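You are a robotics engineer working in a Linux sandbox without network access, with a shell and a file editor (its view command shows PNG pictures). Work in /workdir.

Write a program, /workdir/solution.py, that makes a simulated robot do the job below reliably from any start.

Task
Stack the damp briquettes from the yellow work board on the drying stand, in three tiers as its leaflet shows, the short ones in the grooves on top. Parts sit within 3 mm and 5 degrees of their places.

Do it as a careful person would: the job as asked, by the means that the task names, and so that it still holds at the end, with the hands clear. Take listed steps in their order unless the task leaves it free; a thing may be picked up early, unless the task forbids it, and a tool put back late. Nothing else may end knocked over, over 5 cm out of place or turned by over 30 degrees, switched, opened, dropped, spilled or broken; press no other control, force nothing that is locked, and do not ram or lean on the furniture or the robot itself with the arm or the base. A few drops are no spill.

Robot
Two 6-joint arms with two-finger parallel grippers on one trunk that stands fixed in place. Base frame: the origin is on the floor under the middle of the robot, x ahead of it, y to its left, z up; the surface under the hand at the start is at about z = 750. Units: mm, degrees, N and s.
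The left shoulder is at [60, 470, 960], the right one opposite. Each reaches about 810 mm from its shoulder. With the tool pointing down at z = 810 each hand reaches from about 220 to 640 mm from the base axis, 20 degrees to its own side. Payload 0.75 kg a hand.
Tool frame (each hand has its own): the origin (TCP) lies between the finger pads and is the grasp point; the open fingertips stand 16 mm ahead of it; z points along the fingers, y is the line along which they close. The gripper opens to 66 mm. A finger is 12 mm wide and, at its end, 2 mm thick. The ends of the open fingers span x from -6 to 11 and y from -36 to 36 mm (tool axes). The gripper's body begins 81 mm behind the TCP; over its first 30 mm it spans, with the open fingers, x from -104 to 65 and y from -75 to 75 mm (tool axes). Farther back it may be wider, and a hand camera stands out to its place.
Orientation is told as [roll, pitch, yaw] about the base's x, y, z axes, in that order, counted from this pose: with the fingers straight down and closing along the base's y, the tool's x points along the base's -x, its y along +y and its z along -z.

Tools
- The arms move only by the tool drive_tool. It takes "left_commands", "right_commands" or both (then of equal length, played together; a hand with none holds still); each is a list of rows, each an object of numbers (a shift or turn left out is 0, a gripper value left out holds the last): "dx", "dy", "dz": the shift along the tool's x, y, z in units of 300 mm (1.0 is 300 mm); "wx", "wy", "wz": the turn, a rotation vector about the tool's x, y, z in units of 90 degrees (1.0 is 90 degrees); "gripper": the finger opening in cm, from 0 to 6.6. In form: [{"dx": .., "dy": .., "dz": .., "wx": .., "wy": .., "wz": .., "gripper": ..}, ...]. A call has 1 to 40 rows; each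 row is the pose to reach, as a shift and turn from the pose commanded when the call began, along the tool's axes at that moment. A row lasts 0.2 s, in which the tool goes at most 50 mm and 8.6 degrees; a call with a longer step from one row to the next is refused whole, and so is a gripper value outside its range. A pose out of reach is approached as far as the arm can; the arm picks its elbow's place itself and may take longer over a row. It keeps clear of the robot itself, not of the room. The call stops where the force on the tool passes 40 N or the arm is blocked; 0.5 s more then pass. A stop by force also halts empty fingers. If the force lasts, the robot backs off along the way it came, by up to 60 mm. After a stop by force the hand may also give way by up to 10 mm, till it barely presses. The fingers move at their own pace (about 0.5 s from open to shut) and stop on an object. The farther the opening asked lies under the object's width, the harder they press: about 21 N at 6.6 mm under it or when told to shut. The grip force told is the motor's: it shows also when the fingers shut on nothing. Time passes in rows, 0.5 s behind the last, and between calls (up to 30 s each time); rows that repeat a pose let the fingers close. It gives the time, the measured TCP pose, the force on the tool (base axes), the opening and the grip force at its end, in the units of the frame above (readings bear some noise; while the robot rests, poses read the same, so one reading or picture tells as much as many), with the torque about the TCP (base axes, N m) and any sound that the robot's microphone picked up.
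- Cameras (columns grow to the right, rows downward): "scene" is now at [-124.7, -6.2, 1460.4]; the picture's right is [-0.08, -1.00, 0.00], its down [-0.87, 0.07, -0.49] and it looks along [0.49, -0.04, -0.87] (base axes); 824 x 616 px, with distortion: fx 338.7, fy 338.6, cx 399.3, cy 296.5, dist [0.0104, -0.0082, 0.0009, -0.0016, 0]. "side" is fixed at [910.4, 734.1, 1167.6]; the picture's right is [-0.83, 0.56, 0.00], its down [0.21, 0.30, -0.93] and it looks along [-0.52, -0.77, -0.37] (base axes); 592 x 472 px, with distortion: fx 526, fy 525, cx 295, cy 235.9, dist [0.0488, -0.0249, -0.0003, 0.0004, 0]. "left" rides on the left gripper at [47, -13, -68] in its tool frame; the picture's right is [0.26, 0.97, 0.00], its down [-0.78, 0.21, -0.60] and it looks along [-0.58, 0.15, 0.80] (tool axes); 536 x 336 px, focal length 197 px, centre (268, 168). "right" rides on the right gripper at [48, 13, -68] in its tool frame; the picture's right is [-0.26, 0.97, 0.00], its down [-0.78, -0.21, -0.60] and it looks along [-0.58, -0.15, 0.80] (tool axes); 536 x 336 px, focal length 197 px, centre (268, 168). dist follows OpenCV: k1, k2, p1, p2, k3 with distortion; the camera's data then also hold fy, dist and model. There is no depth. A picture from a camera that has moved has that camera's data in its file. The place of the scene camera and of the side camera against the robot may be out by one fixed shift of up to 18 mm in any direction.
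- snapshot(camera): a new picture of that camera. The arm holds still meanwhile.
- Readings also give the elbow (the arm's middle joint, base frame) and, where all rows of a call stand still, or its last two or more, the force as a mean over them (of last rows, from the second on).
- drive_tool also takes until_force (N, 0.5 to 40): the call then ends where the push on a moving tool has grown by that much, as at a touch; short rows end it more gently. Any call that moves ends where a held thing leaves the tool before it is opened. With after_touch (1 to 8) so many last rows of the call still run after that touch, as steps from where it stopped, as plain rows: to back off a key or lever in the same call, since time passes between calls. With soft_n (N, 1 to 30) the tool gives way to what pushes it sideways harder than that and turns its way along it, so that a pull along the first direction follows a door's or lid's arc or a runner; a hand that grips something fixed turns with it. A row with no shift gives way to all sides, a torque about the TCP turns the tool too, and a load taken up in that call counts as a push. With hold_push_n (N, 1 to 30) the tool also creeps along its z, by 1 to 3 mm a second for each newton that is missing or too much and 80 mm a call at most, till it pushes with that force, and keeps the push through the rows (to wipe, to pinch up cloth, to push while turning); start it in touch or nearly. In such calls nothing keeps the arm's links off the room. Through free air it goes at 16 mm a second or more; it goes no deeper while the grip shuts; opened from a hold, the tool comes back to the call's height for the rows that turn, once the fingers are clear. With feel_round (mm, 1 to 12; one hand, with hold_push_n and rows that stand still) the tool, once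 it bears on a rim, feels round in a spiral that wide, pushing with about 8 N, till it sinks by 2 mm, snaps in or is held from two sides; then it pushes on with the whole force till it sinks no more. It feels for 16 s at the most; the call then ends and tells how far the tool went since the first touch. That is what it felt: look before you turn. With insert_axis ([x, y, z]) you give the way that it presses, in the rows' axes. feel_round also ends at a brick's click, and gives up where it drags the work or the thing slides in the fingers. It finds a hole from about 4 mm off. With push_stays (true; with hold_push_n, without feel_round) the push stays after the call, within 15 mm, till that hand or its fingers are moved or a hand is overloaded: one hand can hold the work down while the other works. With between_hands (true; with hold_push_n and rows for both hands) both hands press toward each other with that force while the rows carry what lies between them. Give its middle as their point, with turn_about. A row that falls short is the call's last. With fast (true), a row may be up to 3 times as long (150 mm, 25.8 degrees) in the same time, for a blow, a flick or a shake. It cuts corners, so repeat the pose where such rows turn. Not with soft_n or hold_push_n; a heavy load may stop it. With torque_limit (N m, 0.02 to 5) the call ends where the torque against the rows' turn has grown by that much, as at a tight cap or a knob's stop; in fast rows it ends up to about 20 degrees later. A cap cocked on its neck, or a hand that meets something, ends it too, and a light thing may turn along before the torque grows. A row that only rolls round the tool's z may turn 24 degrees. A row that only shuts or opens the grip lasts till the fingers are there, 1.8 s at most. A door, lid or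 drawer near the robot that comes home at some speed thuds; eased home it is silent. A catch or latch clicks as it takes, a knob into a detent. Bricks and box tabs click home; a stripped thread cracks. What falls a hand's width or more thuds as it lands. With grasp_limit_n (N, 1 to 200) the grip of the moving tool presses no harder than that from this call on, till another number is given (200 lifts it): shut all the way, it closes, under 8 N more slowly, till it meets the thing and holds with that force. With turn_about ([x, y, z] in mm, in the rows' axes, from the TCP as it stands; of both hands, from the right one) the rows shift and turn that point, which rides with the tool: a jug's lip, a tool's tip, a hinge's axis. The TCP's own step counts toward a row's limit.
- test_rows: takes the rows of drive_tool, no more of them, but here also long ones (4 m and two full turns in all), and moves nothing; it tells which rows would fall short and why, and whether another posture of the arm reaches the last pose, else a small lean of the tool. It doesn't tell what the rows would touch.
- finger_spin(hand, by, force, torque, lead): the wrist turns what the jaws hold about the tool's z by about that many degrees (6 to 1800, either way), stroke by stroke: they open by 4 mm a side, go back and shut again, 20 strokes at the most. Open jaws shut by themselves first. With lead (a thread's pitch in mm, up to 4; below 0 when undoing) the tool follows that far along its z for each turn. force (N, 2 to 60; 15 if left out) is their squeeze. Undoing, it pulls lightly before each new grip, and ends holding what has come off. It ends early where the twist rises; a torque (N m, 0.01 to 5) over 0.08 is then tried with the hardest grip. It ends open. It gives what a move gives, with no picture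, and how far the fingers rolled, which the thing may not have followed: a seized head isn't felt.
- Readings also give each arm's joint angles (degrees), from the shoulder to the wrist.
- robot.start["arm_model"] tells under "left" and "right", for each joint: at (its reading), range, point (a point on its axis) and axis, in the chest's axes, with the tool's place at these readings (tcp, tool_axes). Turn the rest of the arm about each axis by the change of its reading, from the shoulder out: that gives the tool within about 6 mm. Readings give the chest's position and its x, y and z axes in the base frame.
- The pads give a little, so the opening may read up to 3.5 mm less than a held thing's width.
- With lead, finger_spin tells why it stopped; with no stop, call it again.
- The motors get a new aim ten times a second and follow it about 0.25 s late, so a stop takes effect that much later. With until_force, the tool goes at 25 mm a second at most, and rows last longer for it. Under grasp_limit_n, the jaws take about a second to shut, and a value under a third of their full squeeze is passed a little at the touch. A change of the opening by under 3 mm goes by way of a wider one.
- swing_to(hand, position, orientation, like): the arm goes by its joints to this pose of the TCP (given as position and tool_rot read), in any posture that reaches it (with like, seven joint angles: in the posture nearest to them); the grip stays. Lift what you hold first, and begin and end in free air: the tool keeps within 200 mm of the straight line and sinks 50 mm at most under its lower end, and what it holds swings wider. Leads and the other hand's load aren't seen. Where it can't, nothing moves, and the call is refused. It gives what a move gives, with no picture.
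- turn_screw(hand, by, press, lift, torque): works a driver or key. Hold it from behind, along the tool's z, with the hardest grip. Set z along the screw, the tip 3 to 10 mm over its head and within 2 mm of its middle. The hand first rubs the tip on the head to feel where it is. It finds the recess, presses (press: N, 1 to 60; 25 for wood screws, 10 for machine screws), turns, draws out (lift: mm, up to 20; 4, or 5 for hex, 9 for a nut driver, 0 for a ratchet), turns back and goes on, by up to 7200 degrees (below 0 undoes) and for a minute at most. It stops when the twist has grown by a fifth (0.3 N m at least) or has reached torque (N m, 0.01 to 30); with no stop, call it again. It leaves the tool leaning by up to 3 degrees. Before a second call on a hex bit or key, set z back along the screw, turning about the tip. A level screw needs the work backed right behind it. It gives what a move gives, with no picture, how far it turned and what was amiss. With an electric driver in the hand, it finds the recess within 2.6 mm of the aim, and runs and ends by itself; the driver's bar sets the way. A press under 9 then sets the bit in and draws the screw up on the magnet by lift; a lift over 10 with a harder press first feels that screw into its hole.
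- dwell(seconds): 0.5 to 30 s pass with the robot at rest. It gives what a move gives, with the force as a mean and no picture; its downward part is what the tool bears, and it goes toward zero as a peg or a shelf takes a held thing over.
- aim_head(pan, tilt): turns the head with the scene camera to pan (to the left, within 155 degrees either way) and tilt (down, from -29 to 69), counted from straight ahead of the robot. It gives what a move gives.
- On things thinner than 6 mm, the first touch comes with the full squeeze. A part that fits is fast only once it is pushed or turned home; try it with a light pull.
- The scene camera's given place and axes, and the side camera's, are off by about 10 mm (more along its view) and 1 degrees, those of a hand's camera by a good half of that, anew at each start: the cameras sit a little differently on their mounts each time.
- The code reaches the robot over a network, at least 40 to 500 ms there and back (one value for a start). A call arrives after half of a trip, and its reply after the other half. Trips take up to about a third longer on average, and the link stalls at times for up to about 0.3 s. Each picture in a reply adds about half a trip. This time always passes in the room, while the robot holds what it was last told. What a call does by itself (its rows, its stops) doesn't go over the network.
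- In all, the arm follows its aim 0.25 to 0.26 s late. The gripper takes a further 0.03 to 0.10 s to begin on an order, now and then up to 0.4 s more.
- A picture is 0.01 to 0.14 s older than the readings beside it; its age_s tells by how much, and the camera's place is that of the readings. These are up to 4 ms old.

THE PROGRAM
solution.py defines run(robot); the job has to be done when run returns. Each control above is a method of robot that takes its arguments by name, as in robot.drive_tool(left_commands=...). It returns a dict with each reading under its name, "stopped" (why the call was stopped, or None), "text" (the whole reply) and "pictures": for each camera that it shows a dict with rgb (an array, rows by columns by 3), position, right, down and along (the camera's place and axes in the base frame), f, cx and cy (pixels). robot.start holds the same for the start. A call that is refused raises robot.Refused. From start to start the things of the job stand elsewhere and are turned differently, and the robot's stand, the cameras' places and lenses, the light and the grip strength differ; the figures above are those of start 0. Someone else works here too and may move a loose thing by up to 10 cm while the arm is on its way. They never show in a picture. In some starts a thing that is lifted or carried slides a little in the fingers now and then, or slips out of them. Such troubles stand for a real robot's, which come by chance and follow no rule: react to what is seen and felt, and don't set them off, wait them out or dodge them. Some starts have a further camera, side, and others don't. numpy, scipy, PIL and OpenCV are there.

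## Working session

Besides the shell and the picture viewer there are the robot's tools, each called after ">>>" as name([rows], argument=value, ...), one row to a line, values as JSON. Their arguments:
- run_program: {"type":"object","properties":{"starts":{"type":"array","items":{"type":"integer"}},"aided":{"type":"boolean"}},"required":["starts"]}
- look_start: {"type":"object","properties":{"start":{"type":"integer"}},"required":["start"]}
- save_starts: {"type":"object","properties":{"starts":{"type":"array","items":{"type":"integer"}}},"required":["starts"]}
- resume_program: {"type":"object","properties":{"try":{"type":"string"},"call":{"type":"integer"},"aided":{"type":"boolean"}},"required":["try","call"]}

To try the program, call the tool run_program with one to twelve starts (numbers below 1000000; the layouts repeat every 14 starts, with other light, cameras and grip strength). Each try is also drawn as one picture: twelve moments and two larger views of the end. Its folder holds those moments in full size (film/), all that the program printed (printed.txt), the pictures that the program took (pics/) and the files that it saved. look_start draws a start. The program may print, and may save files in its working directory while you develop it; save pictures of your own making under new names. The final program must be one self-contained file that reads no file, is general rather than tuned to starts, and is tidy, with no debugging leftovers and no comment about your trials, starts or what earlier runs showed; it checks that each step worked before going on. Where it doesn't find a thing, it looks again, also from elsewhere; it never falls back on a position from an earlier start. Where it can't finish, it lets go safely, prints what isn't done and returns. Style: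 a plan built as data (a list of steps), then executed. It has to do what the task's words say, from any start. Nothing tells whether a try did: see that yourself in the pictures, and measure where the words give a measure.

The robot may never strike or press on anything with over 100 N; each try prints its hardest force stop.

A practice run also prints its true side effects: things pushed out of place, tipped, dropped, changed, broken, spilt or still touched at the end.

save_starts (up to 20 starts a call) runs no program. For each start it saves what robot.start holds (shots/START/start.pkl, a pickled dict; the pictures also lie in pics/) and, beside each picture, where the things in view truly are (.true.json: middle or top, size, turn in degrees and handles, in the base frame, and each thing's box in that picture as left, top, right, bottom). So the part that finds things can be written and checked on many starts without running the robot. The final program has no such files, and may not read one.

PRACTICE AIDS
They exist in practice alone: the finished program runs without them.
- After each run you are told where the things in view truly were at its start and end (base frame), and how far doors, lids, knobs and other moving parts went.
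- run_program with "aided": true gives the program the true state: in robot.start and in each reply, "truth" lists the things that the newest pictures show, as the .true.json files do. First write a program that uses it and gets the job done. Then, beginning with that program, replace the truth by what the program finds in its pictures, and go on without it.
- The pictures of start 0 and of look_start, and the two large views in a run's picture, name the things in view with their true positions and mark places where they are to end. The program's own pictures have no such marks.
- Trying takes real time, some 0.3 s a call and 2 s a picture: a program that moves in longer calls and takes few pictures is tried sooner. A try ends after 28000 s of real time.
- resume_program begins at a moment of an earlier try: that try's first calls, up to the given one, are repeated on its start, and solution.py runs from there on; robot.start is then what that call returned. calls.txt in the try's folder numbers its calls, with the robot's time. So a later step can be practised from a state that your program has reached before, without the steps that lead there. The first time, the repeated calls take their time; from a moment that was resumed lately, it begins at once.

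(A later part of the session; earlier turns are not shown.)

```bash
cd /workdir && awk '$1>=100 && $1<=156' runs/019_start102/log.txt | cut -c1-230; cat tmp/mk.py
```

```text
100 242     drive l 4 miss 0.0 1.8 -2.6 0.5 0.2 0.2 dq 0.06 1.24 2.20 0.30 -4.17 -0.22 err 0.07 0.33 -0.12 0.12 0.32 -0.16 F 0 -1 1
101 243     drive l 1 miss -0.1 0.7 -1.0 0.1 0.3 -0.0 dq -0.09 0.12 0.00 -0.07 -0.51 0.12 err 0.11 0.12 -0.03 -0.23 0.14 0.19 F -3 4 2
102 244     drive l 1 miss 0.4 -0.8 0.9 -0.0 -0.1 -0.1 dq -0.07 -0.08 0.00 0.11 -0.10 -0.10 err -0.04 0.08 -0.34 0.05 0.16 0.06 F 1 0 -5
103 245     drive l 1 miss -0.3 0.6 -1.0 0.1 0.0 0.3 dq 0.00 0.03 0.11 0.00 0.07 -0.09 err 0.02 -0.02 0.23 0.01 -0.13 -0.31 F 2 -3 3
104 245   fit#115 step -0.3 -0.2 0.0 0.0 -0.0 0.0 | st94/175 bo41/29 ra95/82 ra76/74 LO88/34 LO100/33 lo100/8 lo90/10 LO93/36 0.3s
104 245    inhand 83/71 at 26.8 -0.3 46.3 | 3.0 0.1 3.9 axis -1.000 0.001 0.032 up -0.03 0.00 -1.00 w 34.2
105 247    grip (42.2,) 42.2 0.0
106 249     drive l 6 miss 1.2 -0.4 2.0 -0.5 -0.4 0.1 dq -0.06 -2.84 -2.39 -0.02 5.23 0.02 err 0.08 -0.44 0.45 -0.05 -0.65 -0.05 F 1 -2 -4
107 249   fit#117 step 0.1 -0.1 0.0 -0.0 0.0 0.0 | st94/264 bo61/56 ra89/92 ra87/84 LO84/58 LO97/58 lo100/40 lo100/30 LO94/51 lo71/83 0.6s
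107 249 PLACED LO -0.2 -0.9 -0.1 0.3d lags -0.15 -0.26 0.03 -0.12 -0.26 -0.17 0.08 -0.15 0.40 0.15 0.15 0.15
109 256     drive l 27 miss 0.8 0.8 1.9 -0.0 -0.2 -0.0 dq 88.39 -69.70 54.68 -1.41 18.28 84.97 err 0.13 0.13 -0.47 -0.12 0.18 0.12 F 3 2 1
109 256 SCENE
110 256   fit#119 step 0.0 0.0 0.0 0.0 0.0 0.0 | ra93/104 ra86/135 ra73/122 lo100/29 lo100/34 lo97/32 lo95/22 lo100/30 lo100/30 lo100/24 lo100/23 sh100/23 sh100/24 sh100/24 0.1s
110 256   fit#123 step 0.0 0.0 0.0 0.0 0.0 0.0 | sh36/25 lo60/23 sh33/24 0.0s
110 256 SURVEY [8, 3, 3] cpu 92
110 256 TAKE left rail 549 61 759 hd -90  z 0.01 -0.50 -0.87 grip 4.8 0.0 52.7 q -34 63 49 -30 52 -104
112 274     drive l 24 miss -0.5 -2.1 0.9 -0.3 -0.0 0.0 dq -67.71 62.29 -40.18 -29.38 -36.75 -140.74 err -0.15 0.00 -0.09 -0.24 -0.10 -0.04 F -6 3 1
113 274   fit#124 step -0.2 -0.3 -0.6 -0.2 0.0 -0.0 | st98/163 bo82/17 ra88/69 ra89/120 ra90/91 LO86/71 LO58/43 LO84/68 0.5s
114 276     drive l 6 miss 1.2 1.2 1.6 -0.0 -0.1 0.0 dq -1.80 4.92 -1.95 -0.23 -3.47 -0.20 err 0.16 -0.10 -0.13 0.08 0.20 0.01 F -7 4 2
115 276   fit#125 step -0.0 0.1 0.1 -0.0 -0.0 -0.0 | st96/158 bo100/26 ra96/42 ra95/200 ra92/81 LO71/73 LO53/38 LO76/82 0.6s
116 279     drive l 5 miss 0.8 0.4 0.3 0.0 -0.1 0.2 dq -1.46 4.37 -2.70 -0.42 -1.94 -0.26 err 0.03 -0.04 0.02 0.14 -0.15 -0.15 F -6 4 2
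117 280     drive l 1 miss 1.2 0.4 0.6 -0.1 -0.1 0.2 dq -0.23 0.26 0.00 0.00 -0.40 0.03 err 0.10 -0.05 0.01 -0.08 -0.16 -0.01 F -1 1 2
118 281     drive l 1 miss 0.0 0.7 -0.6 0.0 -0.1 -0.2 dq -0.09 0.07 0.03 0.00 0.10 0.05 err 0.07 0.01 0.11 -0.07 -0.03 0.32 F 1 0 2
119 282    grip (0, 200) 13.0 33.4
120 284     drive l 5 miss -0.1 0.0 -1.5 0.2 0.1 -0.0 dq 0.01 -2.64 -0.98 1.29 3.13 -2.23 err -0.03 0.24 -0.23 0.16 0.17 -0.16 F 2 -2 -5
121 284   fit#126 step -0.1 0.2 -0.0 -0.0 0.0 -0.0 | st97/189 bo100/34 ra99/41 ra93/88 LO73/85 LO41/29 LO75/83 0.4s
121 284    inhand 87/145 at -1.1 103.3 28.2 | -21.7 0.6 48.3 axis -0.866 0.000 -0.500 up 0.50 -0.01 -0.87 w 13.0
121 284 PUT left rail 472 61 787 hd -90 place z 0.00 -0.50 -0.87 grip 5.4 -0.3 52.7 q -39 48 72 -33 43 -104
122 287     drive l 7 miss -1.5 -1.7 -0.0 0.2 -0.0 -0.4 dq -4.91 -16.00 20.24 -0.73 -6.00 -2.32 err -0.26 0.12 -0.27 0.22 0.26 -0.02 F 7 -5 -2
123 287   fit#128 step 0.2 0.3 0.2 -0.0 0.0 0.0 | st98/126 bo100/39 ra89/92 LO100/56 LO100/9 LO95/42 0.3s
123 287    inhand 88/133 at 2.2 26.7 75.8 | -20.9 0.1 47.6 axis -0.868 0.001 -0.496 up 0.50 -0.00 -0.87 w 13.0
124 289     drive l 4 miss -0.4 -0.3 0.2 -0.0 0.2 0.2 dq 0.27 2.11 1.40 -1.47 -2.82 2.07 err -0.03 -0.01 -0.01 -0.07 0.04 -0.22 F 1 -1 3
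125 290     drive l 1 miss -0.8 -0.2 -1.3 0.1 0.3 -0.2 dq 0.00 0.38 0.09 0.09 -0.40 0.31 err -0.01 0.22 -0.15 -0.09 0.30 0.08 F -1 0 1
126 291     drive l 1 miss 0.1 0.3 -1.1 0.1 -0.0 0.2 dq 0.04 -0.12 0.00 -0.05 -0.10 0.00 err -0.04 0.07 0.07 0.17 -0.19 -0.25 F 1 -1 -5
127 292     drive l 1 miss -0.2 0.2 -0.4 0.1 0.2 0.1 dq 0.00 -0.11 0.00 -0.08 0.08 0.19 err -0.01 0.04 -0.02 0.09 0.10 -0.24 F 3 -2 -4
128 292   fit#130 step -0.0 0.3 0.1 -0.0 -0.0 -0.0 | st96/119 bo96/28 ra100/14 LO95/59 LO100/9 LO95/58 0.2s
128 292    inhand 90/131 at -0.2 27.5 47.0 | -20.5 -0.1 47.4 axis -0.871 0.001 -0.492 up 0.49 0.00 -0.87 w 13.0
129 295     drive l 5 miss 0.0 0.6 3.2 -0.2 0.0 0.2 dq -0.03 2.13 0.81 -1.41 -2.56 2.30 err 0.10 -0.44 0.20 -0.15 0.12 -0.05 F -3 5 5
130 295   fit#132 step -0.0 0.1 0.1 -0.0 -0.0 0.0 | st97/87 bo100/17 LO100/50 LO83/12 LO92/65 0.3s
130 295    inhand 88/130 at -0.4 28.1 28.4 | -20.3 -0.2 47.1 axis -0.871 0.002 -0.491 up 0.49 0.00 -0.87 w 13.0
131 296    grip (21.0,) 21.0 0.0
132 298     drive l 6 miss 0.1 -1.0 1.8 -0.1 -0.3 -0.1 dq 1.88 -5.33 2.23 1.16 3.50 -0.39 err -0.10 -0.16 -0.06 0.04 -0.08 -0.00 F 6 -5 -3
133 298   fit#134 step -0.2 -0.3 0.0 -0.0 -0.1 0.0 | st92/105 bo100/36 ra94/178 ra96/53 LO98/54 LO91/22 LO94/18 LO95/58 0.4s
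133 298 PLACED RA 0.0 0.0 0.0 0.0d lags -0.17 -0.21 -0.30 -0.06 -0.13 -0.18 0.06 0.00 0.17 0.25 0.26 0.02
135 305     drive l 23 miss -0.5 1.1 1.3 0.1 -0.3 -0.1 dq 74.05 -52.34 21.91 31.43 46.86 141.63 err 0.35 -0.13 -0.14 -0.10 -0.03 0.45 F 4 2 2
135 305 SCENE
136 305   fit#135 step 0.0 0.0 0.0 0.0 0.0 0.0 | ra90/100 ra72/122 lo100/29 lo100/34 lo100/31 lo96/23 lo100/30 lo100/30 lo100/24 lo100/24 sh100/21 sh100/22 sh100/24 0.1s
136 305   fit#136 step 0.0 0.0 0.0 0.0 0.0 0.0 | sh54/24 sh48/18 sh35/20 0.0s
136 305 SURVEY [8, 3, 2] cpu 103
136 305 TAKE left rail 644 61 759 hd -90  z 0.59 -0.00 -0.81 grip -23.2 -1.2 52.6 q -42 73 32 31 49 38
138 320     drive l 28 miss -2.4 -1.3 -0.6 0.2 -0.1 -0.3 dq -82.24 68.41 -48.34 32.69 -44.35 -3.78 err -0.28 -0.21 0.58 0.37 -0.26 -0.24 F -5 5 1
139 320   fit#137 step -0.0 -0.6 0.0 0.2 0.0 0.0 | st100/15 bo100/27 ra94/158 ra86/183 0.2s
140 322     drive l 6 miss -0.4 -1.6 1.2 -0.3 -0.0 0.0 dq 1.89 6.66 -6.49 -0.67 -1.28 1.70 err -0.09 -0.04 -0.14 -0.15 -0.03 -0.11 F -4 4 2
141 322   fit#138 step -0.0 -0.1 0.2 0.0 0.0 0.0 | bo90/20 ra92/167 ra89/196 0.2s
142 324     drive l 5 miss 9.2 1.6 19.1 -1.4 -1.8 0.5 dq 1.31 6.08 -6.92 -0.78 0.28 2.06 err 0.59 -1.24 -0.53 0.42 -0.42 -0.34 F -5 6 10
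143 325     drive l 1 miss 9.6 2.1 19.7 -0.9 -1.9 0.4 dq -0.39 1.35 0.61 -0.66 -0.11 0.21 err 0.55 -1.11 -0.87 0.67 -0.01 -0.08 F 3 -1 16
144 326     drive l 1 miss 9.2 2.1 19.5 -1.1 -1.9 0.4 dq -0.57 1.24 0.62 -0.70 0.22 0.19 err 0.56 -1.32 -0.40 0.70 -0.40 -0.32 F 6 -4 19
145 327     drive l 1 miss 8.3 1.6 19.5 -0.9 -1.6 0.1 dq -0.55 1.23 0.60 -0.66 0.19 0.21 err 0.54 -1.29 -0.62 0.21 -0.03 0.41 F 6 -4 20
146 329    grip (0, 200) 0.0 25.4
147 330    grip (40,) 40.0 0.1
148 332     drive l 7 miss -5.4 0.8 -10.5 0.9 1.2 -0.4 dq -2.54 -9.45 10.84 1.94 0.42 -4.12 err -0.22 0.47 0.70 -0.46 0.20 0.48 F 7 -6 -2
148 332 PRINT first pair of rails: the fingers did not close properly on the rail
150 340     drive l 29 miss 0.6 -3.1 -3.2 -0.7 0.3 -0.5 dq 81.59 -70.61 48.97 -32.32 45.27 2.69 err -0.37 0.13 0.52 -0.38 0.00 0.11 F 4 2 2
150 340 SCENE
151 340   fit#139 step 0.0 0.0 0.0 0.0 0.0 0.0 | ra69/106 ra76/120 lo100/29 lo100/32 lo100/30 lo92/26 lo100/28 lo100/30 lo100/24 lo100/24 sh100/21 sh100/22 sh100/24 0.1s
151 340 SURVEY [8, 3, 2] cpu 112
151 340 TAKE left rail 638 61 759 hd -90  z -0.00 -0.71 -0.71 grip -53.4 0.0 56.8 q -22 77 28 -46 63 89
153 354     drive l 22 miss -5.1 -4.2 -6.8 -0.2 1.2 -0.1 dq -53.23 75.43 -58.32 -46.11 -27.10 55.76 err -0.42 0.38 0.67 -0.50 -0.06 -0.16 F -6 3 1
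154 354   fit#141 step 0.1 -0.9 -0.5 0.2 -0.0 0.2 | st98/115 bo0/20 ra44/174 RA97/49 ra38/111 LO57/9 LO94/20 LO92/15 0.4s
154 354 PRINT first pair of rails: the rail is not where it seemed to be
156 361     drive l 22 miss -0.9 -2.3 -0.8 -0.5 0.4 -0.0 dq 54.02 -75.94 57.12 46.99 27.16 -55.71 err -0.17 0.00 0.17 -0.16 0.44 -0.18 F 4 2 1
156 361 SCENE
# usage: mk.py cols scale RUN:fit ...   (-n before, rN raw)
from lk import *
cache={}; ims=[]; K=float(sys.argv[2])
for spec in sys.argv[3:]:
    run,a=spec.split(':'); D=cache.get(run) or cache.setdefault(run,load(run))
    raw=a.startswith('r'); a=a.lstrip('r'); v,B,W,L=scene(D,abs(int(a)),a.startswith('-'))
    hand=v.rgb.shape[1]<600; k=K if hand else K*536/380; crop=None if hand else (245,150,625,388)
    im=draw(v,B,[b for b in B if (b in W or B.index(b) in L['riders'] or b.shape.name=='finger') and not raw or b.shape.name=='board'],k,crop)
    im=np.ascontiguousarray(im); cv2.putText(im,'%s %s call %d'%(run[4:],a,L['call']),(5,18),0,0.55,(255,255,255),2); ims.append(im)
tile(ims,int(sys.argv[1]),'m1.png')
```

```bash
cd /workdir && awk '$1>=295' runs/019_start158/log.txt | cut -c1-210 | head -130
```

```text
295 574   fit#216 step -0.1 -0.2 -0.0 0.0 0.0 -0.0 | st96/97 RA96/112 RA93/22 0.2s
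295 574    inhand 87/94 at -206.7 59.2 28.9 | 3.3 0.1 57.0 axis -1.000 -0.004 -0.012 up 0.01 0.00 -1.00 w 13.1
295 574 PUT left rail 376 49 843 hd -90 place z 0.00 0.01 -1.00 grip 3.9 -0.1 57.0 q -52 50 51 1 78 42
296 578     drive l 13 miss -1.0 -2.1 -0.2 0.0 -0.1 0.1 dq -25.47 7.25 -33.26 -0.03 26.13 34.47 err -0.26 0.24 -0.38 0.09 0.09 -0.34 F 8 -10 0
297 578   fit#218 step 0.4 0.4 0.4 -0.1 0.0 -0.1 | st99/51 bo100/74 RA98/23 RA81/12 LO100/20 LO100/23 LO96/44 0.4s
297 578    inhand 84/90 at 1.5 -28.1 130.4 | 3.3 0.0 56.9 axis -1.000 -0.003 -0.010 up 0.01 0.00 -1.00 w 13.1
298 581     drive l 4 miss -0.8 -0.9 -1.5 -0.2 -0.2 0.1 dq 0.15 0.14 4.23 -0.09 -4.44 0.29 err -0.15 -0.16 0.56 0.05 -0.69 -0.26 F 0 -1 2
299 582     drive l 1 miss -0.1 -0.2 -0.2 -0.1 -0.0 0.2 dq 0.13 0.22 0.09 0.00 -0.09 0.21 err -0.02 -0.04 0.10 -0.01 -0.14 -0.20 F 0 -1 1
300 582   fit#220 step -0.1 0.1 0.0 -0.0 -0.0 -0.0 | st95/47 bo100/70 RA100/27 RA86/14 LO100/25 LO97/24 LO94/56 0.2s
300 582    inhand 88/95 at 0.3 -28.1 102.8 | 3.3 -0.1 57.0 axis -1.000 -0.003 -0.009 up 0.01 0.01 -1.00 w 13.1
301 585     drive l 5 miss 0.3 0.2 2.7 0.1 0.0 -0.1 dq 0.01 0.85 2.69 0.04 -3.54 0.20 err 0.03 -0.06 -0.40 0.03 0.53 0.08 F 0 -0 7
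302 585   fit#222 step -0.0 0.0 0.1 -0.0 -0.0 -0.0 | st98/57 bo100/61 RA97/29 RA97/13 LO96/23 LO100/19 LO90/63 0.3s
302 585    inhand 88/92 at -0.2 -27.8 83.6 | 3.3 -0.2 57.1 axis -1.000 -0.003 -0.010 up 0.01 0.01 -1.00 w 13.1
303 587    grip (21.1,) 21.1 0.0
304 589     drive l 5 miss -0.3 1.0 2.4 0.2 -0.0 0.1 dq -0.04 -1.31 -5.39 -0.01 6.70 0.01 err -0.01 -0.17 -0.17 0.13 0.49 -0.15 F 3 -4 -2
305 589   fit#224 step 0.1 0.1 0.1 0.0 -0.0 0.0 | st95/56 bo100/79 RA100/39 RA93/11 ra90/130 LO99/27 LO100/8 LO100/7 LO95/27 LO92/50 0.6s
305 589 PLACED RA 0.0 0.0 0.0 0.0d lags -0.17 -0.38 -0.10 -0.11 -0.29 -0.32 -0.03 -0.14 0.16 0.05 0.13 -0.12
307 597     drive l 25 miss -1.5 -0.6 1.5 0.2 -0.1 -0.1 dq 89.20 -57.65 50.01 -1.00 9.08 -4.90 err 0.02 -0.41 0.05 0.10 0.16 0.12 F 3 3 2
307 597 SCENE
308 597   fit#225 step 0.0 0.0 0.0 0.0 0.0 0.0 | ra95/137 lo100/31 lo100/31 lo100/38 lo100/36 sh100/29 sh100/25 sh100/26 0.1s
308 597   fit#226 step 0.0 0.0 0.0 0.0 0.0 0.0 | lo79/24 lo77/22 lo78/23 lo88/17 lo70/23 lo94/17 lo71/14 0.1s
308 597 SURVEY [4, 3, 1] cpu 87
308 597 TAKE left rail 653 48 759 hd -90  z 0.57 -0.26 -0.78 grip 31.2 0.6 51.8 q -34 75 30 10 35 -121
310 607     drive l 27 miss -1.5 -2.7 -2.3 0.3 0.0 -0.4 dq -71.94 66.97 -43.41 12.60 -63.40 -160.91 err -0.29 0.33 -0.23 0.14 0.09 0.10 F -6 4 2
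311 607   fit#227 step 0.0 0.0 -0.0 -0.0 0.0 -0.0 | bo100/16 ra91/187 0.1s
312 609     drive l 5 miss -0.6 1.2 -1.3 0.3 -0.1 -0.1 dq 0.62 7.74 -8.97 -0.87 0.91 0.97 err 0.01 -0.14 0.53 0.37 -0.30 -0.06 F -7 6 1
313 609   fit#228 step -0.0 0.1 0.1 -0.0 0.0 -0.0 | bo100/16 ra89/205 0.1s
314 612     drive l 5 miss -0.3 0.8 -0.8 0.1 0.1 0.2 dq 0.34 7.93 -11.30 -1.59 3.17 1.73 err 0.02 -0.07 0.25 0.16 -0.05 -0.26 F -9 6 3
315 613     drive l 1 miss 0.9 -0.8 -0.1 -0.3 -0.5 -0.3 dq 0.00 0.31 -0.08 0.00 -0.93 0.03 err 0.03 -0.02 0.31 -0.04 -0.89 0.24 F -0 0 1
316 615    grip (0, 200) 15.6 33.2
317 617     drive l 5 miss -0.9 0.6 -4.4 0.1 0.3 -0.0 dq 0.00 -2.61 -0.69 -0.79 3.25 0.98 err 0.01 0.20 0.32 -0.03 -0.20 -0.01 F 3 -3 -5
318 617   fit#229 step 0.0 0.0 0.0 0.0 0.0 0.0 |  0.0s
318 617    inhand 85/157 at -1.8 246.7 26.4 | 18.0 29.5 49.2 axis -0.956 0.037 -0.291 up 0.21 -0.60 -0.77 w 15.6
318 617 PUT left rail 464 252 759 hd 150  z -0.54 -0.34 -0.77 grip 30.5 0.4 51.9 q -16 69 42 -28 95 30
320 628     drive l 30 miss -2.5 3.1 -1.7 -0.2 0.5 0.2 dq 18.31 -4.77 8.90 -38.66 62.45 148.15 err 0.33 -0.41 1.36 -0.14 -0.36 0.50 F -9 2 2
321 628   fit#231 step 0.3 -0.4 0.0 0.1 0.1 -0.0 | st98/92 bo89/9 RA94/118 RA98/47 RA75/19 LO91/32 LO97/13 LO100/10 LO83/16 LO96/9 LO91/18 0.5s
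321 628    inhand 92/144 at -224.0 68.8 28.9 | 19.7 46.6 35.0 axis -0.868 0.064 -0.492 up 0.13 -0.93 -0.35 w 16.3
322 635     drive l 11 miss 19.7 -6.7 75.6 -2.4 -10.7 0.8 dq 2.92 23.16 -26.77 -20.55 27.01 5.49 err -0.04 -9.84 0.32 0.31 -1.58 0.77 F -21 3 1
323 636     drive l 1 miss 10.2 -0.3 43.8 -1.3 -4.9 -0.2 dq -0.20 5.94 2.21 6.24 -5.09 1.11 err 0.16 -5.30 0.19 0.09 0.33 0.32 F -4 2 2
324 638     drive l 1 miss 8.0 0.9 29.9 -1.0 -3.2 0.0 dq -0.45 3.91 1.49 1.53 -2.83 0.82 err 0.31 -3.52 0.08 -0.09 0.29 0.17 F -4 2 3
325 639     drive l 1 miss 6.2 -1.6 30.3 -0.6 -2.9 -0.5 dq -0.22 2.91 1.10 0.16 -1.41 0.65 err -0.13 -3.18 -0.66 -0.00 0.90 -0.41 F -21 5 5
326 639   fit#254 step 0.8 0.0 0.3 -0.0 0.1 0.1 | st100/28 RA91/66 RA100/33 RA78/38 LO94/22 0.2s
326 639    inhand 94/139 at -205.8 75.1 29.1 | 19.3 46.5 35.4 axis -0.869 0.060 -0.490 up 0.14 -0.92 -0.36 w 16.2
327 641     drive l 1 miss 4.2 -1.0 15.3 -0.4 -2.0 0.3 dq 0.10 2.85 1.07 0.20 -1.42 0.43 err 0.04 -2.39 1.03 0.15 -0.67 0.24 F -1 0 2
328 642     drive l 1 miss 3.7 -1.8 16.0 -0.4 -1.9 -0.1 dq 0.26 1.79 0.56 -0.74 -0.48 0.45 err -0.11 -2.09 0.35 0.07 -0.15 0.08 F 14 -2 -4
329 643     drive l 1 miss 4.2 -2.4 15.6 -0.5 -1.6 0.0 dq 0.26 1.75 0.52 -0.42 -0.36 0.39 err -0.11 -1.55 -0.50 -0.32 0.23 -0.36 F -18 4 5
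330 643   fit#256 step -0.0 0.1 -0.0 0.0 0.0 0.0 | st98/58 RA91/85 RA95/27 RA82/46 LO86/23 LO90/9 LO64/11 0.2s
330 643    inhand 98/112 at -223.2 80.0 23.5 | 32.1 48.8 15.2 axis -0.976 0.063 -0.209 up -0.03 -0.99 -0.17 w 11.9
331 646     drive l 1 miss 9.0 1.3 25.5 -0.5 -3.2 0.0 dq 1.92 2.81 1.70 -6.42 -0.59 -0.52 err 0.27 -2.67 -0.93 0.14 0.35 -0.14 F -9 2 4
332 648     drive l 1 miss 6.4 -1.3 24.7 -0.4 -3.0 0.0 dq 0.38 3.21 1.87 -3.09 -0.17 0.00 err -0.03 -3.24 0.45 0.19 -0.20 0.12 F 7 -1 -5
333 649     drive l 1 miss 6.7 -1.2 25.5 -0.6 -3.0 -0.2 dq 0.55 2.90 1.57 -1.97 -0.61 0.45 err -0.02 -2.96 -0.18 -0.06 0.21 0.04 F 7 -1 -4
334 649   fit#279 step 0.1 0.0 -0.1 0.0 0.0 -0.0 | st86/32 RA95/67 RA100/26 RA79/39 LO79/16 LO89/8 LO89/7 LO74/7 0.2s
334 649    inhand 98/105 at -213.5 74.6 29.0 | 32.2 48.8 15.1 axis -0.975 0.063 -0.211 up -0.03 -0.99 -0.16 w 11.9
335 651     drive l 1 miss 5.3 -1.3 21.4 -0.4 -2.4 0.1 dq 0.36 2.78 1.43 -1.17 -0.71 0.58 err -0.02 -2.88 0.62 -0.01 -0.23 0.09 F 13 -2 -5
336 652     drive l 1 miss 4.1 -0.9 15.4 -0.2 -1.8 -0.1 dq 0.37 2.38 1.15 -0.99 -0.67 0.70 err -0.05 -1.86 -0.03 0.06 0.07 -0.12 F 1 0 1
337 653     drive l 1 miss 4.6 0.0 18.2 -0.5 -2.2 0.0 dq 0.33 1.86 0.87 -1.12 -0.39 0.69 err 0.09 -2.44 0.53 0.04 -0.06 0.35 F 12 -3 -6
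338 653   fit#281 step 0.1 0.1 0.0 0.0 0.0 -0.0 | st83/35 RA90/66 RA100/25 RA78/37 LO92/19 LO92/9 0.2s
338 653    inhand 99/102 at -210.9 69.3 20.2 | 32.2 48.8 14.8 axis -0.976 0.064 -0.208 up -0.03 -0.99 -0.16 w 11.9
339 655     drive l 1 miss 3.1 -1.8 12.1 -0.4 -1.5 0.1 dq 0.11 1.94 0.85 -0.59 -0.62 0.59 err -0.10 -1.64 0.39 -0.16 -0.26 0.20 F 1 -0 1
340 656     drive l 1 miss 3.1 -0.8 13.0 -0.3 -1.4 0.1 dq 0.34 1.48 0.60 -0.70 -0.20 0.52 err -0.00 -1.72 0.41 -0.15 -0.07 0.06 F 12 -1 -6
341 657     drive l 1 miss 1.8 -0.7 9.9 -0.0 -0.9 -0.3 dq 0.17 1.44 0.52 -0.36 -0.37 0.48 err -0.11 -1.18 -0.04 0.14 0.25 -0.19 F -0 0 1
342 657   fit#283 step -0.0 0.1 -0.0 0.0 0.0 0.0 | st69/35 RA94/69 RA96/25 RA79/34 LO88/23 LO91/9 0.2s
342 657    inhand 98/102 at -207.9 64.4 11.4 | 32.2 48.8 14.7 axis -0.976 0.063 -0.208 up -0.03 -0.99 -0.16 w 11.9
343 659     drive l 1 miss 2.0 -2.9 10.5 -0.1 -1.4 -0.3 dq 0.21 1.19 0.38 -0.57 -0.36 0.45 err -0.32 -1.38 0.09 0.11 -0.10 0.07 F 7 -1 -5
344 660     drive l 1 miss 2.6 -3.0 10.3 -0.3 -1.5 -0.3 dq 0.39 1.20 0.39 -0.28 -0.16 0.35 err -0.32 -1.13 -0.34 -0.04 0.02 0.09 F 3 -0 2
345 662     drive l 1 miss 2.4 -3.5 12.4 -0.2 -1.3 -0.4 dq 0.35 1.17 0.39 -0.15 0.00 0.21 err -0.38 -1.31 -0.34 -0.14 0.21 -0.28 F 4 -1 -4
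346 662   fit#285 step -0.1 0.0 -0.2 0.0 -0.0 0.0 | st92/36 RA92/66 RA100/24 RA79/33 LO93/25 0.2s
346 662    inhand 98/104 at -203.7 65.3 13.2 | 32.3 48.8 14.7 axis -0.976 0.063 -0.208 up -0.03 -0.99 -0.16 w 11.9
347 663     drive l 1 miss 3.2 -2.5 12.3 -0.4 -1.5 -0.2 dq 0.38 1.29 0.42 0.08 -0.21 0.25 err -0.22 -1.30 -0.33 -0.20 0.16 -0.04 F 3 -1 1
348 664     drive l 1 miss 3.4 -2.6 11.6 -0.1 -1.5 -0.2 dq 0.25 1.28 0.42 0.12 -0.19 0.19 err -0.25 -1.30 -0.38 -0.00 -0.02 -0.26 F 8 -2 1
349 666     drive l 1 miss 3.4 -2.9 11.3 -0.2 -1.6 -0.2 dq 0.25 1.25 0.42 0.06 -0.04 0.22 err -0.28 -1.30 -0.33 -0.01 -0.10 -0.09 F 10 -1 0
350 666   fit#287 step 0.2 0.0 0.1 0.0 0.0 0.0 | st86/35 RA94/65 RA91/23 RA75/36 LO90/24 LO92/10 0.2s
350 666    inhand 98/102 at -204.3 66.3 12.1 | 32.3 48.8 14.5 axis -0.976 0.064 -0.206 up -0.03 -0.99 -0.16 w 11.9
350 666 PRINT second pair of rails: the rail could not be brought home
350 666 PRINT second pair of rails: no hand can bring the rail there
351 672     drive l 18 miss -1.1 1.9 -2.7 -0.6 0.2 0.3 dq 45.10 -89.38 59.58 59.21 -13.81 -6.99 err 0.80 0.35 0.25 -0.36 -0.07 0.48 F 3 3 1
351 672 SCENE
352 672   fit#289 step 0.0 0.0 0.0 0.0 0.0 0.0 | lo100/31 lo100/31 lo100/39 lo100/36 sh100/28 sh100/25 sh100/26 0.0s
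352 672   fit#290 step 0.0 0.0 0.0 0.0 0.0 0.0 | lo73/22 lo79/19 lo90/17 lo78/23 lo63/19 lo89/18 lo73/15 sh60/15 0.0s
352 672 SURVEY [4, 3, 1] cpu 101
352 672 PRINT second pair of rails: no hand can bring the rail there
352 672 PRINT second pair of rails: no hand can bring the rail there
352 672 PRINT second pair of rails: no hand can bring the rail there
352 672 SCENE
353 672   fit#291 step 0.0 0.0 0.0 0.0 0.0 0.0 | lo100/31 lo100/31 lo100/39 lo100/36 sh100/30 sh100/25 sh100/26 0.0s
353 672   fit#292 step 0.0 0.0 0.0 0.0 0.0 0.0 | lo74/23 lo74/19 lo86/16 lo79/24 lo75/20 lo93/14 lo67/15 sh77/13 sh68/19 0.1s
353 672 SURVEY [4, 3, 1] cpu 105
353 672 PRINT second pair of rails: no hand can bring the rail there
353 672 PRINT second pair of rails: no hand can bring the rail there
353 672 PRINT second pair of rails: no hand can bring the rail there
353 672 SCENE
354 672   fit#293 step 0.0 0.0 0.0 0.0 0.0 0.0 | lo100/31 lo100/31 lo100/39 lo100/36 sh100/28 sh100/25 sh100/26 0.0s
354 672   fit#294 step 0.0 0.0 0.0 0.0 0.0 0.0 | lo74/23 lo74/19 lo86/16 lo79/24 lo65/20 lo94/18 lo67/15 0.0s
354 672 SURVEY [4, 3, 1] cpu 110
354 672 PRINT second pair of rails: no hand can bring the rail there
354 672 PRINT second pair of rails: no hand can bring the rail there
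354 672 PRINT second pair of rails: no hand can bring the rail there
354 672 SCENE
355 672   fit#295 step 0.0 0.0 0.0 0.0 0.0 0.0 | lo100/31 lo100/30 lo100/39 lo100/36 sh100/29 sh100/25 sh100/26 0.0s
355 672   fit#296 step 0.0 0.0 0.0 0.0 0.0 0.0 | lo71/24 lo74/19 lo86/16 lo79/24 lo74/19 lo94/18 lo69/16 0.1s
355 672 SURVEY [4, 3, 1] cpu 115
355 672 PRINT second pair of rails: no hand can bring the rail there
355 672 PRINT Stopped: the second pair of rails makes no headway.
355 672 Traceback (most recent call last):
  File "solution.py", line 1799, in run
    job.stack()
    ~~~~~~~~~^^
  File "solution.py", line 1772, in stack
    raise Trouble(f"the {steps[0].name} makes no headway")
<run_path>.Trouble: the second pair of rails makes no headway
356 704     drive l 19 miss -0.2 -0.6 -1.1 -0.4 0.4 0.5 dq 0.12 9.20 27.15 -0.13 -36.35 0.70 err -0.06 0.42 -0.15 -0.03 0.29 -0.54 F -1 0 2
357 706    grip (20.4,) 20.4 0.1
358 708     drive l 6 miss 0.4 1.1 1.6 -0.0 0.2 -0.1 dq 0.14 -3.82 -5.01 0.09 8.83 -0.05 err 0.07 0.15 -0.48 0.10 0.48 0.09 F 1 -0 -3
359 710     drive l 8 miss 0.3 1.1 1.4 0.0 0.2 0.3 dq -1.06 -6.42 -21.71 0.45 26.69 -0.53 err 0.06 0.29 -0.51 0.12 0.38 -0.23 F 1 2 -2
359 710 PRINT Not done: second pair of rails, third tier, middle groove, outer grooves.
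```

```bash
cd /workdir && awk '$1>=255 && $1<=300' runs/019_start121/log.txt | grep -v "drive . 1 " | cut -c1-190 | head -60; echo ......; awk '$1>=495 && $1<=562' runs/019_start121/log.txt | grep -v "drive . 1 " | cut -c1-200
```

```text
258 618   fit#197 step -0.5 -0.1 -0.5 0.0 -0.0 0.0 | st97/72 bo95/61 RA95/83 RA100/17 LO100/17 LO80/20 LO68/14 LO100/11 LO82/41 LO86/22 LO100/17 0.3s
258 618    inhand 88/65 at 28.0 1.0 104.8 | 6.1 -0.0 4.3 axis -1.000 -0.003 0.008 up -0.01 -0.00 -1.00 w 34.2
261 622   fit#199 step 0.2 0.1 0.3 -0.0 0.0 -0.0 | st88/69 bo95/63 RA92/83 RA89/13 LO100/15 LO81/16 LO72/12 LO88/16 LO81/39 LO82/22 LO100/16 0.3s
261 622    inhand 87/65 at 27.1 0.4 102.8 | 5.4 -0.1 4.6 axis -1.000 -0.001 0.015 up -0.02 -0.00 -1.00 w 34.2
262 625    grip (42.2,) 42.5 0.1
263 627     drive r 5 miss 0.3 0.5 1.4 0.3 0.0 0.3 dq 0.02 -2.19 -3.89 0.01 6.09 -0.03 err -0.09 -0.15 0.01 0.22 -0.13 -0.43 F -0 0 -3
264 627   fit#201 step -0.2 -0.1 -0.3 0.0 -0.0 -0.0 | st93/71 bo95/85 RA96/76 RA88/81 LO100/21 lo87/77 LO100/17 LO79/34 LO87/23 LO90/42 LO100/31 0.6s
264 627 PLACED LO 0.1 -0.2 -0.0 0.4d lags -0.10 -0.35 -0.16 -0.10 0.10 -0.03 0.23 -0.13 0.02 0.06 0.20 0.22
266 636     drive r 28 miss 0.4 -0.4 1.6 -0.6 -0.3 -0.0 dq -100.43 -61.05 42.99 3.21 17.57 -100.23 err 0.22 -0.25 -0.11 -0.27 -0.25 0.18 F 4 -1 2
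266 636 SCENE
267 636   fit#203 step 0.0 0.0 0.0 0.0 0.0 0.0 | ra94/135 lo100/40 lo100/36 lo100/29 sh100/33 sh100/27 sh100/29 0.0s
267 636 SURVEY [3, 3, 1] cpu 137
267 636 TAKE left rail 564 -2 759 hd -90  z 0.00 -0.50 -0.87 grip 58.8 0.0 52.7 q -30 74 27 -30 65 -112
269 648     drive l 24 miss -1.7 -0.5 -2.2 0.3 0.0 -0.3 dq -64.37 73.10 -60.19 -30.13 -25.44 -146.71 err -0.17 -0.02 0.35 0.20 -0.10 0.16 F -8 6 0
270 648   fit#205 step 0.0 -0.1 -0.2 -0.0 0.1 -0.0 | st81/165 bo98/42 ra96/131 lo98/58 0.2s
271 651     drive l 5 miss 2.5 0.0 2.0 -0.4 -0.3 0.4 dq -1.84 4.40 -2.00 -0.31 -3.19 -0.59 err 0.16 0.01 -0.26 -0.25 -0.23 -0.05 F -5 3 1
272 651   fit#206 step -0.1 0.6 0.2 -0.1 0.0 -0.1 | st42/103 bo97/35 ra94/150 lo100/34 0.1s
273 654     drive l 5 miss -0.8 0.9 -0.3 -0.2 0.5 0.2 dq -1.50 4.88 -4.30 0.51 -0.81 -1.01 err 0.14 -0.06 0.23 -0.37 0.19 -0.13 F -10 6 2
275 657    grip (0, 200) 13.0 31.3
276 659     drive l 4 miss -0.4 0.4 -4.1 0.1 0.3 -0.1 dq 0.03 -2.11 -1.64 0.79 3.32 -1.91 err 0.02 0.37 0.02 -0.07 -0.06 0.15 F 2 -1 -4
277 659   fit#207 step -0.0 -0.5 0.2 0.1 0.0 0.0 | st43/102 bo100/21 0.1s
277 659   fit#208 step 0.6 -0.9 0.4 0.1 0.1 -0.1 | st42/103 bo100/21 0.1s
277 659 PRINT second pair of rails: the left hand's picture does not show what was expected
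277 659 PUT left rail 343 -3 843 hd -90 place z 0.00 -0.50 -0.87 grip 58.8 0.0 52.7 q -46 31 90 -33 41 -116
278 664     drive l 11 miss 0.8 -0.1 -3.1 0.2 0.3 0.1 dq -15.46 -44.19 57.92 -0.19 -19.24 -8.11 err 0.06 0.47 -0.15 0.00 0.03 -0.06 F 5 -5 -1
279 664   fit#209 step 0.2 -0.0 -0.3 0.1 0.0 0.1 | st100/40 bo100/40 RA97/26 RA91/9 LO93/30 LO98/20 LO91/11 0.4s
279 664    inhand 79/86 at 0.9 29.0 128.2 | 25.6 0.0 75.4 axis -0.870 0.002 -0.493 up 0.49 0.00 -0.87 w 13.0
280 667     drive l 4 miss -0.3 0.3 -1.6 0.1 0.2 -0.2 dq -0.10 1.52 2.00 -1.33 -3.02 2.23 err 0.07 0.19 0.03 -0.22 0.10 0.33 F 1 -1 2
283 670   fit#211 step 0.1 0.2 -0.0 0.0 0.0 0.0 | st100/38 bo100/37 RA99/33 LO98/22 LO95/26 0.3s
283 670    inhand 80/93 at -0.1 27.7 102.6 | 25.4 0.0 75.4 axis -0.870 0.003 -0.493 up 0.49 0.00 -0.87 w 13.0
284 673     drive l 5 miss 0.8 -0.6 2.9 -0.1 -0.1 -0.2 dq 0.14 2.06 1.56 -2.40 -2.97 2.89 err 0.08 -0.14 -0.37 0.07 0.43 0.04 F 0 2 8
285 673   fit#213 step -0.1 0.3 0.0 -0.0 -0.0 -0.0 | st100/38 RA98/20 RA91/8 LO100/17 LO97/27 0.4s
285 673    inhand 80/92 at 0.8 28.4 84.1 | 25.6 0.1 75.4 axis -0.871 0.001 -0.491 up 0.49 0.00 -0.87 w 13.0
286 676    grip (21.0,) 21.2 0.0
287 678     drive l 6 miss -0.4 -1.1 1.2 -0.1 0.0 0.0 dq 1.99 -5.39 0.86 1.76 4.80 -1.12 err -0.11 -0.05 -0.12 -0.06 0.04 -0.12 F 4 -4 -2
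288 678   fit#215 step -0.0 0.0 0.1 -0.0 0.0 0.0 | st100/45 bo100/35 ra92/132 RA94/37 RA100/8 LO95/20 LO94/25 LO94/18 0.4s
288 678 PLACED RA 0.0 0.0 0.0 0.0d lags -0.10 -0.23 -0.25 -0.09 -0.03 -0.11 0.03 0.00 0.31 0.00 -0.05 0.13
290 686     drive l 21 miss -0.9 -1.5 1.3 0.2 -0.6 0.2 dq 80.93 -34.87 5.97 31.02 47.19 153.96 err 0.01 -0.68 0.32 -0.20 -0.24 -0.21 F 4 2 2
290 686 SCENE
291 686   fit#216 step 0.0 0.0 0.0 0.0 0.0 0.0 | lo100/40 lo100/34 lo100/30 sh100/33 sh100/26 sh100/31 0.0s
291 686   fit#217 step 0.0 0.0 0.0 0.0 0.0 0.0 | lo100/30 lo27/22 0.0s
291 686 SURVEY [4, 3, 0] cpu 144
293 699     drive r 28 miss -0.0 0.8 -1.6 -0.1 0.0 0.2 dq 89.93 57.64 -40.19 -3.08 -36.10 30.58 err 0.05 0.27 -0.20 0.02 0.03 -0.20 F -1 -0 2
294 699   fit#218 step -0.3 0.8 -0.1 -0.1 0.0 0.0 | st96/44 bo100/64 RA96/64 RA100/27 LO100/15 LO100/17 LO98/18 LO100/19 0.3s
295 706     drive r 9 miss 5.3 -4.5 -0.9 0.0 0.3 -0.6 dq -9.70 6.00 1.29 -1.30 -27.38 21.51 err -0.66 0.41 -0.65 0.39 0.41 -0.29 F -0 -0 2
296 706   fit#235 step -0.4 -0.1 -0.2 0.0 -0.1 -0.1 | bo100/40 lo100/30 lo100/69 0.0s
297 712     drive r 11 miss -3.0 1.2 0.6 0.1 0.1 -0.1 dq 23.94 -8.16 -1.83 1.14 44.88 -7.51 err 0.30 -0.14 0.12 0.12 -0.06 0.35 F 1 1 3
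298 712   fit#252 step -0.1 0.3 0.3 -0.0 0.0 -0.1 | st100/13 bo100/75 RA91/246 RA98/42 RA88/39 LO100/8 LO83/38 LO95/20 LO90/31 LO100/14 LO85/29 LO98/33 LO100/11 0.6s
300 724     drive r 28 miss 0.6 -0.8 -1.0 -0.2 -0.1 0.4 dq -104.07 -55.76 41.57 2.98 18.48 -44.61 err 0.02 0.02 0.18 -0.09 -0.40 -0.39 F 3 -2 2
......
496 1149     drive r 27 miss 0.2 1.2 0.2 -0.2 0.0 -0.3 dq -99.54 -60.98 53.51 1.27 5.43 -100.32 err 0.37 -0.18 0.10 -0.16 -0.05 0.65 F 3 -2 2
496 1149 SCENE
497 1149   fit#412 step 0.0 0.0 0.0 0.0 0.0 0.0 | sh100/34 sh100/25 sh100/29 0.0s
497 1149 SURVEY [0, 3, 0] cpu 210
497 1149 TAKE right short 513 -253 777 hd 81  z -0.00 -0.00 -1.00 grip 0.0 3.8 6.0 q 28 57 62 -3 62 37
499 1158     drive r 25 miss 1.7 1.8 4.0 0.1 -0.4 0.2 dq 66.95 62.31 -35.12 -3.18 -26.00 76.42 err 0.12 -0.07 -0.68 -0.08 0.36 -0.01 F 6 5 0
500 1158   fit#414 step -0.1 0.2 0.1 -0.0 -0.0 0.0 | bo100/73 sh100/17 sh98/58 0.0s
501 1161     drive r 6 miss 0.6 -0.7 -0.6 0.1 -0.1 0.2 dq 0.07 3.29 3.11 0.04 -5.97 0.57 err -0.11 -0.01 0.15 0.01 -0.31 -0.27 F 1 1 2
502 1161   fit#419 step -0.0 -0.0 0.3 -0.0 0.0 0.0 | bo100/50 sh100/19 sh99/67 0.1s
503 1164     drive r 5 miss -0.6 -0.5 -0.4 0.0 -0.2 -0.1 dq 0.10 2.90 0.82 -0.03 -3.55 0.23 err 0.01 -0.19 0.46 -0.09 -0.43 0.14 F -0 0 2
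505 1167    grip (0, 16) 54.4 14.6
506 1170     drive r 5 miss -1.4 -0.5 -1.8 -0.2 0.3 0.2 dq 0.00 -2.92 -0.79 0.02 3.71 -0.04 err 0.04 0.11 0.17 -0.04 0.05 -0.11 F 0 1 -4
507 1170   fit#420 step -0.2 -0.1 -0.2 0.0 -0.0 0.0 | bo93/42 sh91/22 0.0s
507 1170    inhand 79/52 at 250.2 195.0 46.3 | 3.7 -0.1 5.1 axis -0.001 -1.000 -0.000 up -0.00 0.00 -1.00 w 54.4
507 1170 PUT right short 315 -3 940 hd 0 place z -0.00 0.26 -0.97 grip -0.1 3.7 5.1 q 60 43 56 5 69 -32
508 1175     drive r 19 miss -1.8 0.8 0.2 0.2 0.2 -0.0 dq 31.95 -11.46 -11.06 8.60 9.29 -69.01 err 0.10 -0.11 0.19 0.32 -0.15 0.07 F 4 8 1
509 1175   fit#422 step -0.0 -0.0 -0.6 -0.0 0.0 -0.0 | bo100/54 RA92/18 LO96/30 LO93/60 RA92/9 0.3s
509 1175    inhand 79/52 at -0.5 -1.8 211.7 | 3.7 -0.1 5.1 axis -0.001 -1.000 -0.000 up -0.00 0.00 -1.00 w 54.4
510 1178     drive r 4 miss 2.5 -2.0 -0.3 -0.1 0.0 -0.1 dq -0.08 0.72 3.52 -0.09 -4.15 -0.67 err -0.32 -0.02 0.08 -0.02 0.07 -0.17 F 1 1 1
513 1181   fit#423 step -0.1 0.1 0.1 0.0 -0.0 0.0 | bo100/41 RA79/18 LO88/52 0.3s
513 1181    inhand 79/52 at 0.2 -0.3 181.9 | 3.7 -0.1 5.1 axis -0.001 -1.000 -0.000 up -0.00 0.00 -1.00 w 54.4
514 1184    grip (62.4,) 62.3 0.0
515 1186     drive r 6 miss 0.3 0.7 -0.7 0.0 -0.2 0.0 dq -0.63 -2.86 -2.63 -0.11 5.52 0.17 err 0.06 0.08 -0.00 -0.14 -0.21 0.02 F 1 1 -4
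516 1186   fit#424 step 0.1 0.1 -0.5 -0.0 0.0 0.0 | bo100/51 RA85/22 LO100/36 LO100/18 sh79/31 LO94/63 0.4s
516 1186 PLACED SH 0.1 -0.4 -0.4 0.3d lags -0.16 -0.26 -0.29 -0.23 -0.09 -0.11 0.17 -0.20 0.29 0.08 0.28 0.13
518 1195     drive r 28 miss -0.2 -1.0 1.2 -0.2 -0.0 0.0 dq -99.01 -52.10 41.28 -4.98 22.70 -8.05 err -0.09 0.04 -0.26 -0.15 0.09 -0.11 F 3 -2 4
518 1195 SCENE
519 1195   fit#425 step 0.0 0.0 0.0 0.0 0.0 0.0 | sh100/34 sh100/28 0.0s
519 1195 SURVEY [0, 2, 0] cpu 213
519 1195 TAKE right short 407 -306 776 hd 2  z 0.01 -0.21 -0.98 grip 0.0 5.0 5.1 q 34 42 93 -16 53 -49
521 1202     drive r 20 miss 0.4 0.2 -0.3 -0.1 0.1 0.1 dq 75.24 46.24 -5.35 -14.03 -33.10 -10.62 err 0.00 0.18 -0.22 0.01 0.19 -0.13 F 2 1 2
522 1202   fit#427 step 0.0 0.1 -0.1 0.0 0.1 -0.0 | st100/67 bo100/109 LO96/10 sh100/61 0.2s
523 1206     drive r 6 miss 0.6 -0.5 0.7 -0.0 -0.2 -0.0 dq -1.01 3.88 2.59 -0.42 -6.26 3.11 err -0.06 -0.11 0.03 -0.14 -0.04 0.05 F 1 1 3
524 1206   fit#432 step 0.1 0.2 0.2 0.0 0.0 -0.0 | st97/52 bo100/74 sh99/69 0.1s
525 1209     drive r 5 miss -0.6 0.3 0.6 0.1 0.3 0.2 dq -0.72 3.42 1.42 -0.55 -4.64 0.97 err -0.02 -0.05 -0.06 0.29 0.25 -0.42 F 1 0 2
527 1212    grip (0, 16) 54.4 14.7
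528 1215     drive r 5 miss -0.1 0.2 -0.0 0.0 0.1 0.2 dq 0.00 -3.78 -0.61 0.64 4.29 -1.11 err 0.01 0.02 -0.02 0.05 0.02 -0.20 F 1 1 -6
529 1215   fit#433 step -0.1 -0.1 -0.2 0.0 -0.0 0.0 | st97/43 bo100/94 0.1s
529 1215    inhand 87/55 at 301.5 90.6 47.8 | 3.1 -0.1 5.7 axis -0.000 -1.000 -0.000 up 0.21 0.00 -0.98 w 54.4
529 1215 PUT right short 315 -57 940 hd 0 place z -0.00 0.05 -1.00 grip -0.1 4.2 4.9 q 59 40 59 -1 79 -31
530 1220     drive r 14 miss -2.2 0.9 2.2 0.1 0.0 0.2 dq 25.60 1.41 -37.55 13.18 26.33 17.26 err 0.25 -0.18 -0.12 0.05 0.23 0.08 F 5 8 1
531 1220   fit#435 step -0.1 -0.1 -0.5 -0.0 -0.0 0.0 | st100/8 bo100/58 RA96/40 LO100/8 LO100/15 LO100/9 LO95/76 SH92/10 RA86/8 0.4s
531 1220    inhand 87/55 at 53.1 -2.1 213.5 | 3.1 -0.1 5.7 axis -0.000 -1.000 -0.000 up 0.21 0.00 -0.98 w 54.4
532 1223     drive r 4 miss 0.6 -0.7 -0.1 0.1 0.0 -0.1 dq -0.21 0.73 3.90 -0.09 -4.56 -0.15 err -0.14 -0.10 0.20 0.09 -0.16 -0.09 F 0 1 0
536 1227   fit#436 step 0.1 -0.1 0.2 0.0 -0.0 -0.0 | st100/13 bo98/47 RA97/27 RA94/7 LO100/16 LO79/7 LO100/17 LO86/52 SH92/15 LO94/16 0.4s
536 1227    inhand 87/55 at 53.9 0.4 181.3 | 3.1 -0.1 5.7 axis -0.000 -1.000 -0.000 up 0.21 0.00 -0.98 w 54.4
538 1230   fit#437 step -0.1 0.0 -0.0 0.0 -0.0 -0.0 | st97/12 bo98/53 RA100/29 RA84/7 LO93/15 LO100/19 LO85/54 SH89/15 RA95/8 0.3s
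538 1230    inhand 87/55 at 53.8 -0.1 183.1 | 3.1 -0.1 5.7 axis -0.000 -1.000 -0.000 up 0.21 0.00 -0.98 w 54.4
539 1232    grip (62.4,) 62.3 0.0
540 1234     drive r 6 miss -0.6 0.9 1.3 -0.1 0.0 -0.0 dq -0.13 -1.25 -5.59 -0.02 6.85 0.05 err 0.11 0.17 -0.52 -0.02 0.44 0.15 F 0 1 -3
541 1234   fit#438 step -0.1 0.1 -0.4 -0.0 -0.0 -0.0 | bo100/61 RA96/29 LO92/12 LO100/31 LO100/10 LO94/62 sh76/33 SH83/22 LO98/38 RA89/7 0.4s
541 1234 PRINT outer grooves: the short briquette does not sit in its place
543 1243     drive r 26 miss 1.1 2.0 1.4 -0.3 -0.3 0.1 dq -98.88 -51.16 41.66 1.44 11.39 -9.36 err 0.57 -0.30 -0.03 -0.04 -0.09 0.46 F 4 -2 2
543 1243 SCENE
544 1243 SURVEY [0, 2, 0] cpu 216
544 1243 TAKE left short 314 -61 940 hd -1  z -0.01 -0.31 -0.95 grip 0.0 5.0 5.1 q -60 48 48 -13 69 34
546 1252     drive l 28 miss -1.8 -1.4 -1.6 -0.1 0.2 -0.1 dq -95.10 51.67 -52.82 -12.54 -14.32 -3.46 err -0.16 0.05 0.24 -0.22 -0.31 -0.01 F -5 9 -2
547 1252   fit#441 step 0.0 0.2 -0.5 -0.0 0.0 -0.0 | bo95/109 RA93/19 LO98/49 sh36/21 SH81/16 LO88/41 RA100/17 0.2s
548 1255     drive l 6 miss 1.4 0.7 0.6 0.0 -0.3 -0.1 dq -1.28 2.21 3.34 -0.88 -5.03 -1.20 err 0.08 -0.07 -0.01 0.24 0.01 0.19 F 0 0 1
549 1255   fit#446 step 0.0 -0.0 0.1 -0.0 0.0 -0.0 | bo99/103 RA71/19 LO55/20 sh64/50 SH64/18 LO91/39 RA100/16 0.4s
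550 1259     drive l 5 miss 0.7 0.6 -0.4 -0.0 0.1 0.2 dq -0.46 1.81 2.80 -0.58 -4.48 0.87 err 0.11 -0.03 0.14 -0.09 -0.08 -0.02 F -1 3 0
552 1262    grip (0, 16) 56.9 13.4
553 1264    grip (66.0,) 65.9 0.1
554 1267     drive l 7 miss -0.5 -0.8 -1.8 0.2 0.1 -0.0 dq 1.16 -4.39 -3.12 0.49 7.32 -0.48 err -0.09 0.31 -0.24 0.02 0.15 -0.09 F 1 -2 -2
554 1267 PRINT outer grooves: the fingers did not close properly on the short briquette
556 1274     drive l 28 miss -3.0 -0.1 2.8 0.3 -0.3 -0.1 dq 95.80 -51.57 49.66 13.65 16.97 4.28 err 0.35 -0.70 0.05 0.06 0.23 0.46 F 3 3 2
556 1274 SCENE
557 1274 SURVEY [0, 2, 0] cpu 217
557 1274 TAKE left short 303 -59 939 hd -1  z -0.03 -0.31 -0.95 grip 0.0 2.5 6.7 q -60 45 52 -13 68 -147
559 1283     drive l 27 miss -3.0 -2.8 -0.3 0.1 0.1 -0.2 dq -95.63 49.83 -48.41 -12.95 -15.77 -184.64 err -0.43 0.37 -0.57 0.03 0.28 -0.25 F -5 8 -2
560 1283   fit#449 step 0.1 -0.1 -0.6 0.0 0.1 -0.1 | bo95/44 RA95/37 LO100/40 LO98/56 LO92/62 sh41/34 SH67/27 LO93/29 RA97/60 0.4s
560 1283 PRINT outer grooves: the short briquette is not where it seemed to be
562 1292     drive l 27 miss 1.0 -1.7 0.5 0.2 -0.2 0.1 dq 95.71 -49.49 48.93 12.86 15.25 184.43 err -0.48 -0.22 0.09 0.04 -0.15 -0.58 F 4 3 1
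562 1292 SCENE
```

```bash
cd /workdir/tmp && OMP_NUM_THREADS=1 python3 mk.py 3 1.0 019_start121:437 019_start121:r438 019_start121:438 019_start121:r441 019_start121:441 019_start121:446 019_start121:r446 019_start121:r449 019_start121:449 && cp m1.png m2.png && OMP_NUM_THREADS=1 python3 mk.py 2 1.4 019_start102:119 019_start102:135 019_start102:124 019_start102:137
```

```text
(no output)
```

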